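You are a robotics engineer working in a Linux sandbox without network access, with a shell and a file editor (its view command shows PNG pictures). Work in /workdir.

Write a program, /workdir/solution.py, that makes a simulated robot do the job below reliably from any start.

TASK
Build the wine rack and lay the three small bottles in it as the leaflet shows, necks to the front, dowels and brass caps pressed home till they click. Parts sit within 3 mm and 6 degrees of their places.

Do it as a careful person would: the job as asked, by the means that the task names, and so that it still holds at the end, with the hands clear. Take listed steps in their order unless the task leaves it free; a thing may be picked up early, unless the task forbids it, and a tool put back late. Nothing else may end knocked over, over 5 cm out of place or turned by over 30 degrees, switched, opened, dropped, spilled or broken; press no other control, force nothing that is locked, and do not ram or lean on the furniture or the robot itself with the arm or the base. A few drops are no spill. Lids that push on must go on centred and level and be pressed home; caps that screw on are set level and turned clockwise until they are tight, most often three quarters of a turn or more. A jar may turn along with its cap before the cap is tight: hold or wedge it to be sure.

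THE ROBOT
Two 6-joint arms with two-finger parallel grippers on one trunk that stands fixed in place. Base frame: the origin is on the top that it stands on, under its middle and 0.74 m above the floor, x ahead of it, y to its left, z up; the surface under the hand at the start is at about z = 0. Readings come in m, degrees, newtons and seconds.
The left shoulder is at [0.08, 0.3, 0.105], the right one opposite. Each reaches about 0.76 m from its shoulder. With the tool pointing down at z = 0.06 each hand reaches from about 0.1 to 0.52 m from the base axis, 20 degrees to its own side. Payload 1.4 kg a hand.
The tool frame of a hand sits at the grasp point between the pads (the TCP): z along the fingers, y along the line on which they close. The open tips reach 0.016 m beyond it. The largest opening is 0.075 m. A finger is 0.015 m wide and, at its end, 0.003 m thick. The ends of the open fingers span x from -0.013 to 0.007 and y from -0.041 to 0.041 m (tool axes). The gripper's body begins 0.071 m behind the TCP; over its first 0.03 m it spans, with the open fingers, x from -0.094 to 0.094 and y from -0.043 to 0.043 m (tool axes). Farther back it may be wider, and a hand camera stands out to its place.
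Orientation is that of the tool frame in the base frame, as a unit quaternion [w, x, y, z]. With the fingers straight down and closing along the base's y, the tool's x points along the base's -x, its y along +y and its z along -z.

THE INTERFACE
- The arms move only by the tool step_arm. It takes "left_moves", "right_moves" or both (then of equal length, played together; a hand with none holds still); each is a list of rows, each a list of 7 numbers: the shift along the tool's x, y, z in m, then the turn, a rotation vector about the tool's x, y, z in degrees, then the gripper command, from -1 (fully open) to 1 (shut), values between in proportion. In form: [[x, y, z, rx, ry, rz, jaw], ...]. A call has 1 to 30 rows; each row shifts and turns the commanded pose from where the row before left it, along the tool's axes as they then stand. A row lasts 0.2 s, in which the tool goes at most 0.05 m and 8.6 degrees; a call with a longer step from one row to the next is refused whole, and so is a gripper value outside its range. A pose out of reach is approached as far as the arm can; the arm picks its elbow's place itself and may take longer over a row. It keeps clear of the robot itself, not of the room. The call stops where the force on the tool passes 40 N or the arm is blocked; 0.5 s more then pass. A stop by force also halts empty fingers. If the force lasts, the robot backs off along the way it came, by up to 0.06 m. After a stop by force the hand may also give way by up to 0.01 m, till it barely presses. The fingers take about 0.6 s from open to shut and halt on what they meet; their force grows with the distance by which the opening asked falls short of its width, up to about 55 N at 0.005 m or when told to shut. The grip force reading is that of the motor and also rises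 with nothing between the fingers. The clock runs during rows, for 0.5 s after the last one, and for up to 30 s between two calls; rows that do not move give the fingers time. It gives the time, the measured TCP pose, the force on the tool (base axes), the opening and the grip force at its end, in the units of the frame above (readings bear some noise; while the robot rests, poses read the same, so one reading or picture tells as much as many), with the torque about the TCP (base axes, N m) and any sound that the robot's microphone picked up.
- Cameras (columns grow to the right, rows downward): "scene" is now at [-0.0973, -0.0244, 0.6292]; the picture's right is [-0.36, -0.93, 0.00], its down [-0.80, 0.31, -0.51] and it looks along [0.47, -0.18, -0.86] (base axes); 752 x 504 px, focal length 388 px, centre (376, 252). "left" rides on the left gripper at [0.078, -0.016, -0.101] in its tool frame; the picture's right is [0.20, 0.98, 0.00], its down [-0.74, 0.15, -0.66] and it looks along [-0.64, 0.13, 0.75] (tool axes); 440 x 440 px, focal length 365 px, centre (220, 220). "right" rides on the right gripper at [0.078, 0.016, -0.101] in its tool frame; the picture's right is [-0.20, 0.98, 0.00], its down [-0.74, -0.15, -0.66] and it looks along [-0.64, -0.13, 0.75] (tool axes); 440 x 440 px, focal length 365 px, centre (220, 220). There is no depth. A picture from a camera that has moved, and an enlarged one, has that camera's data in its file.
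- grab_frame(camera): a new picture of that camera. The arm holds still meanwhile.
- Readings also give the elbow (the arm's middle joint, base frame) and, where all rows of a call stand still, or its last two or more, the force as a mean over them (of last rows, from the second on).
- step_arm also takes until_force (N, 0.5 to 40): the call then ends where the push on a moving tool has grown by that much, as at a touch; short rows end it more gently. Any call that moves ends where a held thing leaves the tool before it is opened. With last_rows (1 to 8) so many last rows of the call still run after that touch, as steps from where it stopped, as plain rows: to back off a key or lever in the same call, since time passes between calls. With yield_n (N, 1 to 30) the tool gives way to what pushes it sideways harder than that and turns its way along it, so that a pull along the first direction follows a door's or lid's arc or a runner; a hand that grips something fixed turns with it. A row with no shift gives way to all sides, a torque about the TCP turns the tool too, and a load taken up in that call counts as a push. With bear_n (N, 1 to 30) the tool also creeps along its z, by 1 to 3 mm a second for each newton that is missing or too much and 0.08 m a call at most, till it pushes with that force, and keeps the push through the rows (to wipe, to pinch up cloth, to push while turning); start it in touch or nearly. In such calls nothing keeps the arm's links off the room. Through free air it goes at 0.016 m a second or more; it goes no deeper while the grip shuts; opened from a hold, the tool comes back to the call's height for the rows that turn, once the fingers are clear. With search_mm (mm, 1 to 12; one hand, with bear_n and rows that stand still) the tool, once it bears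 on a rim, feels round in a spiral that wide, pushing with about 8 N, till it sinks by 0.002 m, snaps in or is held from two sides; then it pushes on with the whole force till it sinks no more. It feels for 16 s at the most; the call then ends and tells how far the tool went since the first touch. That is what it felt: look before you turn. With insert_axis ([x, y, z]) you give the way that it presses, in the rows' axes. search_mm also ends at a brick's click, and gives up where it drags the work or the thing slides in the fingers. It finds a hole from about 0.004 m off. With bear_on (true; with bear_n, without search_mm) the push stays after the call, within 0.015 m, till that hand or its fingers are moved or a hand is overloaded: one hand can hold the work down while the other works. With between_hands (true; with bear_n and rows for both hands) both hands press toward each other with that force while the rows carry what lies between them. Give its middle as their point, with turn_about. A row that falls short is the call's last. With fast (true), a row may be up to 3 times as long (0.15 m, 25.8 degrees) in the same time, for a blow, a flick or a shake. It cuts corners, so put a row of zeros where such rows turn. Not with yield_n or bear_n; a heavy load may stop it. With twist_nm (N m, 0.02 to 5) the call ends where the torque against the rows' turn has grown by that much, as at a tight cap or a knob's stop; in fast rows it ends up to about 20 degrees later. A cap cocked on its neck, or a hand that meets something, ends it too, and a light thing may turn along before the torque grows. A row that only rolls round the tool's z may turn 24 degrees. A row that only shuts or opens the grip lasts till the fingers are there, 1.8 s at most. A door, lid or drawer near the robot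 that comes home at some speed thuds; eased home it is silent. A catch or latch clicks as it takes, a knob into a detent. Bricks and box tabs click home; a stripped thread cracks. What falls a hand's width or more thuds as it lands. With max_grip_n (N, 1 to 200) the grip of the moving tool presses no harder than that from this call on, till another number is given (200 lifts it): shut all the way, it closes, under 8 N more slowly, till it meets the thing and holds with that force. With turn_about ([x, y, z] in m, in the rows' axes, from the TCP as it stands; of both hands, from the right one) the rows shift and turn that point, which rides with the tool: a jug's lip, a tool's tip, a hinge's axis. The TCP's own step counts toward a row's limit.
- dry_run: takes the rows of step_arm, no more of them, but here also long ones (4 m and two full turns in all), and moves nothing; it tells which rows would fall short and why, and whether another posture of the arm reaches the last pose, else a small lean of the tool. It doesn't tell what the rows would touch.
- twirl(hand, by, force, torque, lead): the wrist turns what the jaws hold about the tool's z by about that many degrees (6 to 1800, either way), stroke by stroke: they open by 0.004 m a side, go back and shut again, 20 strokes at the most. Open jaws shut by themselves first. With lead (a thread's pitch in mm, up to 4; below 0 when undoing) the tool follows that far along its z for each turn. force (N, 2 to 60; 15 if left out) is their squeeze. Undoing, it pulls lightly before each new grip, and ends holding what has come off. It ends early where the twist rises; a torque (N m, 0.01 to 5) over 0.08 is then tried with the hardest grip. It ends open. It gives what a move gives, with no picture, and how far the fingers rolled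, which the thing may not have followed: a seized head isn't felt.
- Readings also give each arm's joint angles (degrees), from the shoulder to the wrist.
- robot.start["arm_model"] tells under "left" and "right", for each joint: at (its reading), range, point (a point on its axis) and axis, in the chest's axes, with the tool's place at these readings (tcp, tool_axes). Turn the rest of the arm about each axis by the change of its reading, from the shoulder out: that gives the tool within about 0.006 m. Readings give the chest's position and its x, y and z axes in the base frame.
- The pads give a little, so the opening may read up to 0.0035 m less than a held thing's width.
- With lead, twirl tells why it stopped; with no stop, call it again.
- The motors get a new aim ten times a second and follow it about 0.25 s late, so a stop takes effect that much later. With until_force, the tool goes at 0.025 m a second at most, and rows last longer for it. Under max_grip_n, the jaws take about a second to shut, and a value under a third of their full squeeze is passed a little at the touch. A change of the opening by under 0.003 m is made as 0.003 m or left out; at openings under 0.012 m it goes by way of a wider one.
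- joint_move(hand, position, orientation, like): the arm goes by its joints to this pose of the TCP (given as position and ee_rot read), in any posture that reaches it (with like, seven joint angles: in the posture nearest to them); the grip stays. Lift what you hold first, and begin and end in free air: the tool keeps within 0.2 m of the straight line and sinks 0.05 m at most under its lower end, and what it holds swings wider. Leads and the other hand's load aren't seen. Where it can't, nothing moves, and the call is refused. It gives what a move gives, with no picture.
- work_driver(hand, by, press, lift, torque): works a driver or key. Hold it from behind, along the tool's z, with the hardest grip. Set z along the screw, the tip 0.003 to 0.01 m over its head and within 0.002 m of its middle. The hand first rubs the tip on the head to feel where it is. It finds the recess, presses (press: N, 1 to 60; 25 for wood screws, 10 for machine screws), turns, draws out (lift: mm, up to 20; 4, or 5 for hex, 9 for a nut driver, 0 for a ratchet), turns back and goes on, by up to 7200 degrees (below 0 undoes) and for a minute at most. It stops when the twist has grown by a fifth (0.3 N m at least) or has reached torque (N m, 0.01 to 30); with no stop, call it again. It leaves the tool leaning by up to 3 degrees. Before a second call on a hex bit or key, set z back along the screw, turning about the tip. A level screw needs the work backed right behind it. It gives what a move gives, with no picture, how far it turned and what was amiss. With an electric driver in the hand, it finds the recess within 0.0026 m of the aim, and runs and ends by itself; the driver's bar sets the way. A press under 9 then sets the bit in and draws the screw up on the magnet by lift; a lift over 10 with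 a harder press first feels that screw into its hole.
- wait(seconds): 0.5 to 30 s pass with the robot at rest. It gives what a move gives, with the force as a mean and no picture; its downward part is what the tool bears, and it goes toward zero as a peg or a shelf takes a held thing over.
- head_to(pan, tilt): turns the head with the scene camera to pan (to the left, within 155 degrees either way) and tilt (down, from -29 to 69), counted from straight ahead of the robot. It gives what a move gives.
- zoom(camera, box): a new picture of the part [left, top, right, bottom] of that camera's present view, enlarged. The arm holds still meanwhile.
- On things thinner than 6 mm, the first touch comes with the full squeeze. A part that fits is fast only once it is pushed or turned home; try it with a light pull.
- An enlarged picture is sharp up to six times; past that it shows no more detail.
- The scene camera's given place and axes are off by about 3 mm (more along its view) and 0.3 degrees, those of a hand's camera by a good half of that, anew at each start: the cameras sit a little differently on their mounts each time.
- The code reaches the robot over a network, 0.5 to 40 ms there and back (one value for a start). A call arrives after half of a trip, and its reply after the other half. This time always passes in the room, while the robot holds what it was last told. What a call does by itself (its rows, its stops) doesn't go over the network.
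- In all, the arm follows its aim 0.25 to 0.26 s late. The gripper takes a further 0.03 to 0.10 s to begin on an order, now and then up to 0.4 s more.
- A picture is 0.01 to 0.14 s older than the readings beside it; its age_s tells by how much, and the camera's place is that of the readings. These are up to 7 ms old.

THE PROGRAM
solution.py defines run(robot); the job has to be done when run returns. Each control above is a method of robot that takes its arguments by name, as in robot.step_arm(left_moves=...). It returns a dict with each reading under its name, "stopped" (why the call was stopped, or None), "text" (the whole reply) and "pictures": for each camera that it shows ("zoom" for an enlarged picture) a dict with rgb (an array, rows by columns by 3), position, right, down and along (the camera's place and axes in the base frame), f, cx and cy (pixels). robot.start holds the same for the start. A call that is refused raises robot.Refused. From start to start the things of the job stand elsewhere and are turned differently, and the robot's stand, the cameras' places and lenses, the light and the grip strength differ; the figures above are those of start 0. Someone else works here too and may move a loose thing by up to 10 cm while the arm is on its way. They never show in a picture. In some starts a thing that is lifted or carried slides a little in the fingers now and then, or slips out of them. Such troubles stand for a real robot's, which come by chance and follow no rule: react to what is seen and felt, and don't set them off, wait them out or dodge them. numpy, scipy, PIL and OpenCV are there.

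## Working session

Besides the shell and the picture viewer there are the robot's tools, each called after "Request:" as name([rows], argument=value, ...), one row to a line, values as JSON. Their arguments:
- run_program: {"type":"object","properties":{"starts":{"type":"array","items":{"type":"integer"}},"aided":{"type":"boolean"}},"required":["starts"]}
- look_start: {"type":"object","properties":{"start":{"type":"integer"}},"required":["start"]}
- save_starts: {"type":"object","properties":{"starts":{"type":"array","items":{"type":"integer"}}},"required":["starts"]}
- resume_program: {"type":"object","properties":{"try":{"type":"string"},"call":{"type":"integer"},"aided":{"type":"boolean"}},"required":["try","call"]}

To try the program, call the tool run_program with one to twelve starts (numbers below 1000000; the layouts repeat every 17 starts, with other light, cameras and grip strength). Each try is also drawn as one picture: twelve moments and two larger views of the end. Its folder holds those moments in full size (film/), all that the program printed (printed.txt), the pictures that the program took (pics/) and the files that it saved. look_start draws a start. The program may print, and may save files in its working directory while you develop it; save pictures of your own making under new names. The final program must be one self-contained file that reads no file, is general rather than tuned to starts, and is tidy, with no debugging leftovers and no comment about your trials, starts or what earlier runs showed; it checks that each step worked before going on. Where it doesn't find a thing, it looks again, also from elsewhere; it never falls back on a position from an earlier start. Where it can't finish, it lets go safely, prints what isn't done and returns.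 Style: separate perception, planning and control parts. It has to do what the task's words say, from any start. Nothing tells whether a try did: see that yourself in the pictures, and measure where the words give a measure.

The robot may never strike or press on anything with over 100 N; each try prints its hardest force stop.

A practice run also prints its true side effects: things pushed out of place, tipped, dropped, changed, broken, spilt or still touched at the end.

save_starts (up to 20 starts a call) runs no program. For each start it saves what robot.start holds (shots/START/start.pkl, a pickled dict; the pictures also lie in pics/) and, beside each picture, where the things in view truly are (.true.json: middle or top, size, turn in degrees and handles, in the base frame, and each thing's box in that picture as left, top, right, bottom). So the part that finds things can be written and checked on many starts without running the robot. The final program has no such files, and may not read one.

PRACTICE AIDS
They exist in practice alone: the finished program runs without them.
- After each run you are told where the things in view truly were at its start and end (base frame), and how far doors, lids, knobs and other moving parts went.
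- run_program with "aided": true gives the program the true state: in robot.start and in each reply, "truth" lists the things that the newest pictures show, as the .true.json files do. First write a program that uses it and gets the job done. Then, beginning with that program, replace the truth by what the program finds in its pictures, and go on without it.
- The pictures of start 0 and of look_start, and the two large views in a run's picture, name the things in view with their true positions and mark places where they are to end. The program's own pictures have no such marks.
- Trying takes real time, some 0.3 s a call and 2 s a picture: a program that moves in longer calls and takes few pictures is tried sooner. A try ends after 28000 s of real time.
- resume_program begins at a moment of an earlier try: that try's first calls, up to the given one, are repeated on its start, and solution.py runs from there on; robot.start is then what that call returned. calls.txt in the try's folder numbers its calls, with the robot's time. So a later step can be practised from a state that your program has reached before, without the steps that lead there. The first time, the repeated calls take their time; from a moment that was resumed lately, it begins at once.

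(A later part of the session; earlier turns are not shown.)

```bash
cd /workdir; ls; wc -l src/*; cat dev/mk.sh
```

```text
__pycache__
dev
layouts.txt
mont.py
pics
runs
shots
solution.py
src
src_bak10
src_bak6
src_bak7
src_bak8
src_bak9
start0
   276 src/10_geometry.py
   181 src/20_models.py
   168 src/30_pictures.py
   250 src/40_belief.py
   147 src/50_search.py
   288 src/55_bench.py
   435 src/60_plan.py
   235 src/70_arm.py
    52 src/75_eyes.py
   333 src/80_skills.py
   244 src/90_job.py
  2609 total
#!/bin/bash
# mk.sh 'dict(stop=4)' builds the dev solution; mk.sh final builds the clean one
cd /workdir
if [ "$1" = final ]; then cat src/[1-9]*.py > solution.py; else (cat src/[1-9]*.py dev/hooks.py; echo "CFG = ${1:-dict()}") > solution.py; fi
python -m py_compile solution.py && echo built
```

```bash
cd /workdir; cat src/80_skills*; cat src/90_job*
```

```text
# ======================================================================================
# Control: picking, carrying, fitting and dragging, each checked by look or feel
# ======================================================================================

class Skills:
    """What the hands can do with the parts."""

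    def __init__(self, robot, bench):
        self.bench = bench
        self.arms = {hand: Arm(robot, hand, bench.linkages[hand]) for hand in SIDE}
        self.eyes = Eyes(robot, bench, self.arms)

    def travel(self, arm, angles, gap=None):
        """Takes an arm through free air to these angles, with the other one parked."""
        for other in self.arms.values():
            if other is not arm and not other.parked:
                self.go(other, PARKED[other.hand])
        self.go(arm, angles, gap)

    def go(self, arm, angles, gap=None):
        """Takes an arm to these angles; its fingers close up above the start, or open above the goal."""
        load = np.zeros((0, 3)) if arm.load is None else apply(arm.load.offset, arm.load.shape.skin)
        gap = arm.gap if gap is None else gap
        legs = Planner(self.bench).way(arm.hand, arm.angles, angles, arm.gap, gap, load)
        if legs is None:
            raise Missed("no free way")
        arm.anchor()
        if abs(gap - arm.gap) > 2 * MM:
            first = 1 if gap < arm.gap else 2
            arm.sweep(legs[:first])
            arm.open(gap)
            legs = legs[first:]
        arm.sweep(legs)
        self.feel(arm)

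    def feel(self, arm):
        """Checks that the fingers still hold their load."""
        if arm.load and abs(arm.gap - arm.width) > 3 * MM:
            part, arm.load, arm.weight = arm.load, None, 0.0
            self.bench.lose(part)
            raise Missed(f"the {part.kind} slipped out")

    def see(self, camera, parts=(), points=None, slide=None):
        """Takes in a picture, in which a load may have slid; it has to show these parts near where they were thought to be."""
        view = self.eyes.shot(camera, points)
        if camera in self.arms and self.arms[camera].load:
            self.feel(self.arms[camera])
            self.bench.refit(view, camera, self.arms[camera].load)
        support = self.bench.look(view, camera, slide)
        for part in parts:
            if support.get(part, 1) < SEEN:
                support[part] = self.bench.refit(view, camera, part)
                self.expect(part, support[part] > SEEN)
        return support

    def expect(self, part, there):
        if not there:
            self.bench.refute(part)
            raise Missed(f"the {part.kind} is not where it was")

    def inspect(self, part):
        """Looks at a part with both hands' cameras, to tell whether it is there and at what height."""
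        part.doubt(spread(3, 4), shift(*part.middle))
        looks = []
        for hand, arm in self.arms.items():
            if (angles := Planner(self.bench).outlook(hand, part.middle)) is not None:
                self.travel(arm, angles)
                looks.append(self.see(hand, [part]))
        looks.append(self.see("scene", points=apply(part.pose, part.shape.skin)))
        best = max((support[part] for support in looks if part in support), default=1)
        self.expect(part, best > 0.55 and not self.bench.overlaps(part))

    def approach(self, part, hold, closely):
        """Brings the open fingers over a part, looks, and lines them up if room is tight; gives the tool's pose for the hold."""
        arm, tips, local = self.arms[hold.hand], np.array([(0, 0, 15 * MM)]), inv(part.pose) @ hold.tool
        self.travel(arm, arm.reach(above(hold.tool, hold.grasp.hover)), hold.opening)
        self.see(arm.hand, [part])
        if closely:
            clear = max(apply(part.pose, part.shape.skin)[:, 2].max() + 6 * MM - apply(part.pose @ local, tips)[0, 2], 10 * MM)
            arm.glide(above(part.pose @ local, min(clear, hold.grasp.hover)))
            self.see(arm.hand, [part])
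            arm.aim(part.pose @ local, tips, 1 * MM, False, 3)
        return part.pose @ local

    def descend(self, arm, part, goal):
        """Lowers the fingers to a part, with a halt on the way, in which the slow wrist catches up."""
        for _ in range(2):
            arm.arrive(above(goal, 6 * MM), 2.5 * MM)
            arm.arrive(goal, 1.5 * MM)
            if norm(arm.tool[:3, 3] - goal[:3, 3]) < 4 * MM:
                return
        raise Missed(f"the fingers did not get down to the {part.kind}")

    def nudge(self, part, hold, way):
        """Pushes a lying part over the ground with the fingertips."""
        arm, start = self.arms[hold.hand], self.approach(part, hold, True)
        self.descend(arm, part, start)
        self.bench.lose(part)
        self.bench.stale = True
        arm.glide(shift(*way) @ start, 0.03, free=False)
        arm.glide(shift(*-6 * MM * unit(way)) @ arm.tool, free=False)
        self.rise(arm)

    def grip(self, part, hold):
        """Closes a hand on a part."""
        part.reframe(hold.pose)
        arm, grasp = self.arms[hold.hand], hold.grasp.tool
        goal = self.approach(part, hold, hold.slack < 6 * MM)
        self.descend(arm, part, goal)
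        arm.close(200)
        if not -4.5 * MM < arm.gap - hold.grasp.width < 2.5 * MM:
            arm.open(hold.opening)
            self.bench.refute(part)
            raise Missed(f"the fingers missed the {part.kind}")
        off = untwist(inv(arm.tool) @ goal) * (1, 0, 1, 0, 1, 0)
        part.attach(arm.linkage, arm.tool @ twist(off) @ inv(grasp), spread([0.6, 0.3, 0.5], [0.7, 1.5, 1]), arm.tool)
        arm.load, arm.width = part, arm.gap
        return arm

    def pick(self, part, hold):
        arm = self.grip(part, hold)
        self.bench.vacate(part)
        part.state, arm.weight = "held", BOTTLE_WEIGHT * (part.kind in BOTTLES)
        self.rise(arm)
        self.see(arm.hand)
        return arm

    def bring(self, arm, goals, height, shown=()):
        """Carries the load to that height above the best of the goal poses, where a look has to show some parts; gives the hold."""
        part = arm.load
        for _ in range(3):
            before, planner = part.offset, Planner(self.bench, part)
            grasp = Grasp(inv(before), arm.width / MM + 1.5, 0)
            hold = planner.hold(arm.hand, grasp, [T for goal in goals for T in variants(part.kind, goal)])
            if hold is None:
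                raise Missed(f"the {part.kind} cannot be set down as it is held")
            self.travel(arm, arm.reach(above(hold.tool, max(height, HOVER))))
            self.see(arm.hand, shown)
            if norm(apply(before, part.shape.skin) - apply(part.offset, part.shape.skin)).max() < 6 * MM:
                break
        return hold

    def release(self, arm, opening):
        """Opens the fingers on the load; gives its pose."""
        arm.weight = 0.0
        arm.relax()
        part, T = arm.load, arm.load.pose
        arm.open(opening)
        part.attach(None, T, spread(2, 2))
        part.state, arm.load = "loose" if part.state == "held" else part.state, None
        return T

    def rise(self, arm):
        """Lifts a hand straight up, as far as the arm and the rest of the robot allow."""
        room = partial(Planner(self.bench).own_room, arm.hand, gap=arm.gap)
        for height in (HOVER, 0.6 * HOVER, 0.3 * HOVER):
            angles = arm.linkage.solve(above(arm.tool, height))
            if joint_room(angles) > 0 and room(angles) > min(room(arm.angles), 0) - 3 * MM:
                return arm.glide(above(arm.tool, height), 0.08)

    def lower(self, arm, T, give):
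        """Lowers the load till it rests at T."""
        for _ in range(3):
            arm.glide(above(T, -give) @ inv(arm.load.offset), 0.02, free=False)
            if arm.load.pose[2, 3] < T[2, 3] + 0.7 * MM:
                break

    def put_down(self, arm, goals):
        """Sets the load down at one of these poses."""
        part, hold = arm.load, self.bring(arm, goals, 0)
        arm.glide(above(hold.pose, 5 * MM) @ inv(part.offset))
        self.lower(arm, hold.pose, 0.8 * MM)
        self.release(arm, hold.opening)
        tipped = abs(arm.tool[2, 1]) > 0.5
        self.bench.set_down(part, hold.pose, shifts=5 if tipped else 2)
        if tipped:
            arm.glide(arm.tool @ shift(z=-30 * MM), 0.04, free=False)
        self.rise(arm)
        self.see(arm.hand, [part])

    def unload(self, arm):
        """Lowers the load onto whatever is below it, and lets it go there."""
        part, hand = arm.load, np.r_[finger_skin(arm.gap), HAND_SKIN[arm.hand]]
        room = Planner(self.bench, part).relief.over(np.r_[apply(part.pose, part.shape.skin), apply(arm.tool, hand)], 1)
        with suppress(Missed):
            arm.glide(above(arm.tool, -max(room, 0)), 0.04, free=False)
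        self.release(arm, arm.gap + 10 * MM)
        self.bench.lose(part)
        self.rise(arm)

    def entry(self, place, spin):
        """The pose in which a part just meets the plinth's hole or its pegs' tops."""
        home = self.bench.plinth.pose @ place.local @ spin
        if not place.pegs:
            return above(home, 12 * MM)
        tops = np.array([apply(peg.part.pose, peg.part.shape.length * EZ) for peg in place.pegs])
        swing = wrap(bearing(tops[1] - tops[0]) - bearing(home[:3, 0]), np.pi) if len(tops) > 1 else 0
        return pose(rot(EZ, swing) @ home[:3, :3], tops.mean(0))

    def fit(self, arm, place):
        """Puts the load in its place in the rack."""
        part, plinth = arm.load, self.bench.plinth
        home = plinth.pose @ place.local
        rise = 14 * MM if part.kind in BOTTLES else self.entry(place, np.eye(4))[2, 3] - home[2, 3]
        hold = self.bring(arm, [home], rise + 15 * MM, [plinth, part])
        spin = inv(home) @ hold.pose
        if part.kind in BOTTLES:
            self.lay(arm, place, spin)
        else:
            self.thread(arm, place, spin)
        self.bench.fill(place, part)
        with self.letting_go(arm, place, hold):
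            self.seat(arm, place, spin)

    def mend(self, place, hold):
        """Sets a part right that sits poorly in its place."""
        arm = self.grip(place.part, hold)
        with self.letting_go(arm, place, hold):
            self.true_up(arm, place)
            self.seat(arm, place, self.spin(place))

    @contextmanager
    def letting_go(self, arm, place, hold):
        """Leaves the load in the rack, come what may, and looks how it sits."""
        part = arm.load
        try:
            yield
        finally:
            if arm.load:
                self.bench.leave(place, self.release(arm, hold.opening))
                self.rise(arm)
        self.see(arm.hand, [part, self.bench.plinth])

    def spin(self, place):
        """The turn that takes a place's frame to the one in which its part is held."""
        home = self.bench.plinth.pose @ place.local
        if place.kind in RAILS:
            return turn(EZ, np.pi * (home[:3, 0] @ place.part.pose[:3, 0] < 0))
        return turn(EZ, bearing((inv(home) @ place.part.pose)[:3, 0]))

    def true_up(self, arm, place):
        """Moves a part that is in its place within its play, till it is square."""
        for _ in range(2):
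            self.see(arm.hand, [place.part])
            home = self.bench.plinth.pose @ place.local @ self.spin(place)
            home[2, 3] = place.part.pose[2, 3] + 2 * MM * (place.kind in BOTTLES)
            arm.arrive(home @ inv(place.part.offset), 0.6 * MM, False)

    def lay(self, arm, place, spin):
        """Lines a bottle up just above its notches."""
        part, plinth = arm.load, self.bench.plinth
        ends = apply(part.offset, [(0, 0, 35 * MM), (0, 0, 155 * MM)])
        arm.glide(above(plinth.pose @ place.local @ spin, 12 * MM) @ inv(part.offset), 0.04)
        self.see(arm.hand, [part])
        self.see("scene", points=apply(part.pose, part.shape.skin))
        arm.glide(above(plinth.pose @ place.local @ spin, 5 * MM) @ inv(part.offset), 0.04)
        arm.aim(plinth.pose @ place.local @ spin @ inv(part.offset), ends, 1 * MM, False, 3)

    def thread(self, arm, place, spin):
        """Gets the load's holes over their pegs, or a dowel into its hole."""
        def tool(height):
            return shift(*aside) @ above(self.entry(place, spin), height) @ inv(part.offset)

        def depth():
            return self.entry(place, spin)[2, 3] - apply(part.pose, place.mouths)[:, 2].max()

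        part = arm.load
        for attempt in range(8):
            aside = 1.0 * MM * (attempt > 1) * rot(EZ, 2.4 * attempt) @ EX
            arm.glide(tool(6 * MM), 0.05)
            if depth() > -3 * MM:
                arm.glide(tool(7 * MM), 0.05)
            if attempt % 2 == 0:
                spots = apply(self.entry(place, spin), np.r_[place.mouths - 10 * MM * EZ, place.mouths + 25 * MM * EZ])
                self.see(arm.hand, [part, *(peg.part for peg in place.pegs)], spots)
                self.see("scene", points=spots)
            drop, _ = arm.aim(tool(-0.5 * MM), apply(part.offset, place.mouths), 0.6 * MM)
            arm.land(drop, 5.5 * MM)
            for force in (3, 7):
                if 1 * MM < depth() < 4.5 * MM:
                    arm.push(above(arm.tool, -3 * MM), part.offset[:3, 3], force)
            if depth() > 4.5 * MM:
                return
            if len(place.mouths) == 1 and depth() < 2 * MM:
                support, top = (place.pegs[0].part, place.pegs[0].part.shape.length) if place.pegs else (self.bench.plinth, 16 * MM)
                self.bench.touch(part, place.mouths[0], support, top - 0.5 * MM)
            arm.glide(above(arm.tool, 5 * MM))
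        raise Missed(f"the {part.kind} does not go in")

    def seat(self, arm, place, spin):
        """Slides the load down, and presses it home if it is to click."""
        part, home = arm.load, self.bench.plinth.pose @ place.local @ spin
        if part.kind in BOTTLES:
            return self.lower(arm, home, 1.5 * MM)
        if place.kind in ("post", "cap") or place.pegs and not place.mends:
            entry = self.entry(place, spin)
            home = above(entry, home[2, 3] - entry[2, 3])
        tool, foot, arm.clicked = home @ inv(part.offset), part.offset[:3, 3], part.clicked
        if not place.clicks:
            arm.glide(above(tool, -0.5 * MM), 0.04, free=False)
        for force in (5, 11, 17, 24, 31) if place.clicks else (2, 5, 9):
            if arm.clicked if place.clicks else part.pose[2, 3] - home[2, 3] < 1.2 * MM:
                break
            arm.push(tool, foot, force)
        part.clicked = arm.clicked

    def drag(self, place, hold, target):
        """Drags the plinth to a level pose by a rail that is on it, or only to its middle by a dowel, about which it swivels."""
        plinth, arm = self.bench.plinth, self.grip(place.part, hold)
        with self.letting_go(arm, place, hold):
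            for _ in range(12):
                start, pivot = plinth.pose, place.part.pose[:3, 3] if place.clicks else plinth.pose[:3, 3]
                way, swing = (target - start)[:3, 3] * (1, 1, 0), wrap(bearing(target[:3, 0]) - bearing(start[:3, 0]))
                if norm(way) < 8 * MM and abs(swing) < 3 * DEG or norm(way) < 20 * MM and place.clicks:
                    break
                swing = np.clip(swing, -24 * DEG, 24 * DEG) * (norm(way) < 25 * MM)
                way *= min(1, 0.05 / norm(way))
                effort = DRAG / np.hypot(norm(way), DRAG_RADIUS * swing)
                held, goal = inv(arm.tool) @ start, shift(*way) @ start @ turn(EZ, swing * (not place.clicks))
                wrench = np.r_[effort * way, 0, 0, effort * DRAG_RADIUS ** 2 * swing * (not place.clicks)]
                arm.haul(goal @ inv(held), apply(inv(arm.tool), pivot), wrench, 0.05)
                arm.relax()
                self.feel(arm)
                lever, now = pivot - start[:3, 3], arm.tool @ held
                now = about(now[:3, 3] + lever, np.cross(lever, way)[2] / (DRAG_RADIUS ** 2 + lever @ lever)) @ now
                plinth.attach(None, level(*now[:2, 3], 0, bearing(now[:3, 0])), spread([4, 4, 0.1], [0.03, 0.03, 3]))
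                for part in self.bench.known():
                    if part.parent is plinth:
                        part.doubt(spread(0.3, 1))
                self.see("scene", [plinth], apply(plinth.pose, plinth.shape.skin), [plinth])
            self.true_up(arm, place)


# ======================================================================================
# The job
# ======================================================================================

# Tool poses (x, y, z in m, heading and lean in degrees) from which the hands' cameras overlook the bench
OUTLOOKS = {"right": [(0.27, -0.12, 0.15, 50, 15), (0.24, -0.03, 0.16, 75, 30), (0.27, -0.26, 0.15, -30, 12)],
            "left": [(0.24, 0.2, 0.16, -30, 15), (0.32, 0.2, 0.16, -85, 15)]}


class Job:
    """Decides what to do next from the state of the bench, and mends what goes wrong."""
    MOST_STEPS, MOST_TROUBLES, MOST_DRAGS = 120, 10, 6

    def __init__(self, robot):
        self.bench = Bench()
        self.skills = Skills(robot, self.bench)
        self.arms, self.eyes = self.skills.arms, self.skills.eyes
        self.tried, self.misses, self.inspected = {part: [] for part in self.bench.parts}, Counter(), set()
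        self.drags, self.troubles, self.calibrated, self.pushed = 0, 0, False, np.zeros(3)
        self.mishaps = (Missed, robot.Refused, np.linalg.LinAlgError)

    def park(self):
        for arm in self.arms.values():
            if arm.hand == "right" and arm.angles[0] < ASIDE[0][0] + 12 * DEG:
                arm.sweep([[ASIDE[0], PARKED["right"]]])
            elif not arm.parked:
                self.skills.go(arm, PARKED[arm.hand])

    def survey(self):
        """Finds all parts with the scene camera, with the arms out of its way."""
        self.park()
        self.arms["right"].anchor()
        self.arms["right"].sweep([ASIDE])
        self.bench.review(self.eyes.mosaic(), "scene", insist=self.troubles > 2)
        self.inspected.clear()
        self.park()

    def tour(self):
        """Looks the bench over with the hands' cameras, which also shows how far the arms are off their readings."""
        for hand, outlooks in OUTLOOKS.items():
            arm = self.arms[hand]
            for *point, heading, lean in outlooks:
                T = shift(*point) @ tool_turn(heading * DEG, lean * DEG)
                self.skills.travel(arm, arm.reach(Planner(self.bench).clear_of_all(hand, T)))
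                view = self.eyes.shot(hand)
                for part, support in self.bench.look(view, hand).items():
                    if support < GONE:
                        self.bench.refute(part)
                self.bench.search(view, hand, 1.3 if self.calibrated else 1.0)
        self.calibrated = True

    def facing(self):
        """The plinth's pose for building: between the boards, with its front to the robot."""
        boards, now = [board.pose for board in self.bench.known(*BOARDS)], self.bench.plinth.pose
        if len(boards) < 2:
            return level(*now[:2, 3], 0, -np.pi / 2)
        x, y = np.mean([T[:2, 3] for T in boards], 0)
        return level(x - 0.04, y, 0, np.mean([bearing(T[:, 0]) for T in boards]) - np.pi / 2)

    def carry(self, part, goals, place=None):
        """Makes the next move of a part's route to one of the goal poses; tells whether there is a route."""
        if part.toppled and part not in self.inspected:
            self.inspected.add(part)
            self.skills.inspect(part)
        planner = Planner(self.bench, part)
        if place and part.kind in RAILS and not part.upright:
            goals, place = planner.tipping_places(), None
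        _, start, end, last = planner.route(goals, place is not None, self.tried[part])
        if start is None:
            return False
        self.tried[part].append((start.hand, start.grasp))
        self.misses[part] += 1
        arm = self.skills.pick(part, start)
        del self.misses[part]
        if last and place:
            self.skills.fit(arm, place)
        else:
            self.skills.put_down(arm, [end.pose])
        return True

    def clear(self, part, keep_out=()):
        """Moves a loose part out of these circles and away from where the plinth is and is to be."""
        keep_out = [*keep_out, *((T[:3, 3], 0.175) for T in (self.bench.plinth.pose, self.facing()))]
        planner = Planner(self.bench, part)
        return self.carry(part, planner.resting_places(part.middle, planner.stances()[0], 8, keep_out))

    def loose(self, *kinds):
        return [part for part in self.bench.known(*kinds) if part.state == "loose" and part.kind not in ["plinth", *FIXTURES]]

    def adopt(self):
        """Takes on a loose part that is found in a free place."""
        for place in self.bench.free_places():
            for part in self.loose(place.kind):
                aside, up = place.error(inv(self.bench.plinth.pose) @ part.pose)
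                if aside < 5 * MM and up < 9 * MM:
                    part.attach(self.bench.plinth, part.pose, spread(1, 1))
                    self.bench.fill(place, part)
                    return True
        return False

    def flaw(self, place):
        """What is amiss with the part in a place, if anything."""
        aside, up = place.error(inv(self.bench.plinth.pose) @ place.part.pose)
        if place.clicks and not place.part.clicked:
            return "did not click"
        if place.clicks and place.part.state == "built in":
            return None
        if up > 2.4 * MM:
            return "is not fully down"
        return "is not square" if aside > (2.2 if place.local[2, 3] < 20 * MM or place.kind in BOTTLES else 4) * MM else None

    def fitted(self, *kinds):
        return [place for place in chain(*self.bench.steps) if place.part and place.part.state == "fitted" and (not kinds or place.kind in kinds)]

    def mend(self):
        for place in self.fitted():
            if place.mends < 2 and self.flaw(place):
                place.mends += 1
                if hold := Planner(self.bench, place.part).purchase():
                    self.skills.mend(place, hold)
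                    return True
        return False

    def make_room(self):
        """Clears the plinth's surroundings and drags it to where the arms work well and its front faces the robot."""
        plinth, places, target = self.bench.plinth, self.bench.free_places(), self.facing()
        now, kinds = plinth.pose, [place.kind for place in places]
        far, askew = norm(now[:2, 3] - target[:2, 3]) > 35 * MM, abs(bearing((inv(target) @ now)[:, 0])) > 10 * DEG
        cramped = far and any(place.kind == "dowel" and cramped_spot((now @ place.local)[:3, 3]) for place in places)
        due = (far or askew) and self.drags < self.MOST_DRAGS and not any(place.part for place in self.bench.steps[2])
        course = drag_course(now, target if due else now)
        for part in self.loose():
            skin = apply(part.pose, part.shape.skin)
            near = min(plinth.shape.distance(apply(inv(T), skin)).min() for T in course) < 8 * MM
            if near and (part.kind not in kinds or cramped) and self.clear(part):
                return True
        if cramped:
            course = drag_course(now, shift(*(target - now)[:3, 3]) @ now)[:3]
        for place in self.fitted(*(["dowel"] if cramped else RAILS)) if due else ():
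            self.drags += 1
            if hold := Planner(self.bench, place.part).handle(course):
                self.skills.drag(place, hold, target)
                return True
        return False

    def build(self):
        """Takes a part to a free place, or else moves something that keeps it from being taken."""
        plinth, places = self.bench.plinth, self.bench.free_places()
        for part in self.loose(*(place.kind for place in places)):
            if self.misses[part] > 2 and self.misses.pop(part) and self.work_free(part):
                return True
        if places[0].kind in ("dowel", "post", "cap"):
            places.sort(key=lambda place: -norm((plinth.pose @ place.local)[:2, 3] - (0.06, -0.3)))
        for place in places:
            home = plinth.pose @ place.local
            for part in sorted(self.loose(place.kind), key=lambda part: (not part.upright, norm(part.middle - home[:3, 3]))):
                if self.carry(part, [home], place):
                    return True
        return any(self.work_free(part) for part in self.loose(*(place.kind for place in places)))

    def work_free(self, part):
        """Makes room for the fingers at a part, by moving a neighbour or by pushing the part itself."""
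        def gap(other):
            return other.shape.distance(apply(inv(other.pose) @ part.pose, part.shape.skin)).min()

        def clear(other):
            return self.clear(other, [(part.middle, part.shape.reach + 0.11)])

        neighbours = sorted((other for other in self.loose() if other is not part and gap(other) < 70 * MM), key=gap)
        neighbours.sort(key=lambda other: not Planner(self.bench, part, [other]).holds(part.pose))
        if any(map(clear, neighbours)):
            return True
        if (part.toppled or part.kind in RAILS) and (push := Planner(self.bench, part).nudge(self.pushed)):
            hold, self.pushed = push
            self.skills.nudge(part, hold, self.pushed)
            return True
        return False

    def advance(self):
        """Does the next piece of work; tells whether there was any."""
        bench = self.bench
        if bench.stale:
            self.survey()
        if not self.calibrated:
            self.tour()
            return True
        needed = ["plinth"] + [place.kind for place in bench.free_places()]
        if bench.lost("plinth") or bench.lost(*needed) and not self.loose(*needed):
            self.tour()
            if bench.lost("plinth") or not self.loose(*needed):
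                raise Missed(f"the {bench.lost(*needed)[0].kind} is nowhere to be seen")
        if self.adopt() or self.mend() or bench.free_places() and (self.make_room() or self.build()):
            return True
        if bench.free_places():
            raise Missed(f"there is no way to fit the {bench.free_places()[0].kind}")
        return False

    def free_hands(self):
        """Lifts the hands off what they were at, and sets down what they hold."""
        for arm in self.arms.values():
            if not arm.parked:
                arm.relax()
                with suppress(Missed):
                    self.skills.feel(arm)
                with suppress(Missed):
                    self.skills.rise(arm)
            for stance in 2 * Planner(self.bench, arm.load).stances() if arm.load else ():
                if part := arm.load:
                    with suppress(Missed):
                        self.skills.put_down(arm, Planner(self.bench, part).resting_places(part.middle, stance, 24))
            if arm.load:
                self.skills.unload(arm)

    def work(self):
        """Goes on till a last survey shows nothing more to do, or too many troubles come in a row."""
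        checked = False
        for _ in range(self.MOST_STEPS):
            try:
                if self.troubles:
                    self.free_hands()
                busy, self.troubles = self.advance(), 0
                if checked and not busy:
                    return
                checked = not busy
                self.bench.stale |= checked
            except self.mishaps as trouble:
                print(f"Trouble: {trouble}.")
                self.troubles, self.bench.stale = self.troubles + 1, True
                if self.troubles == self.MOST_TROUBLES:
                    break
        for step in (self.free_hands, self.park):
            with suppress(*self.mishaps):
                step()

    def report(self):
        for place in chain(*self.bench.steps):
            if flaw := self.flaw(place) if place.part else "is not in its place":
                print(f"Not done: a {place.kind} {flaw}.")


def run(robot):
    job = Job(robot)
    job.work()
    job.report()
```

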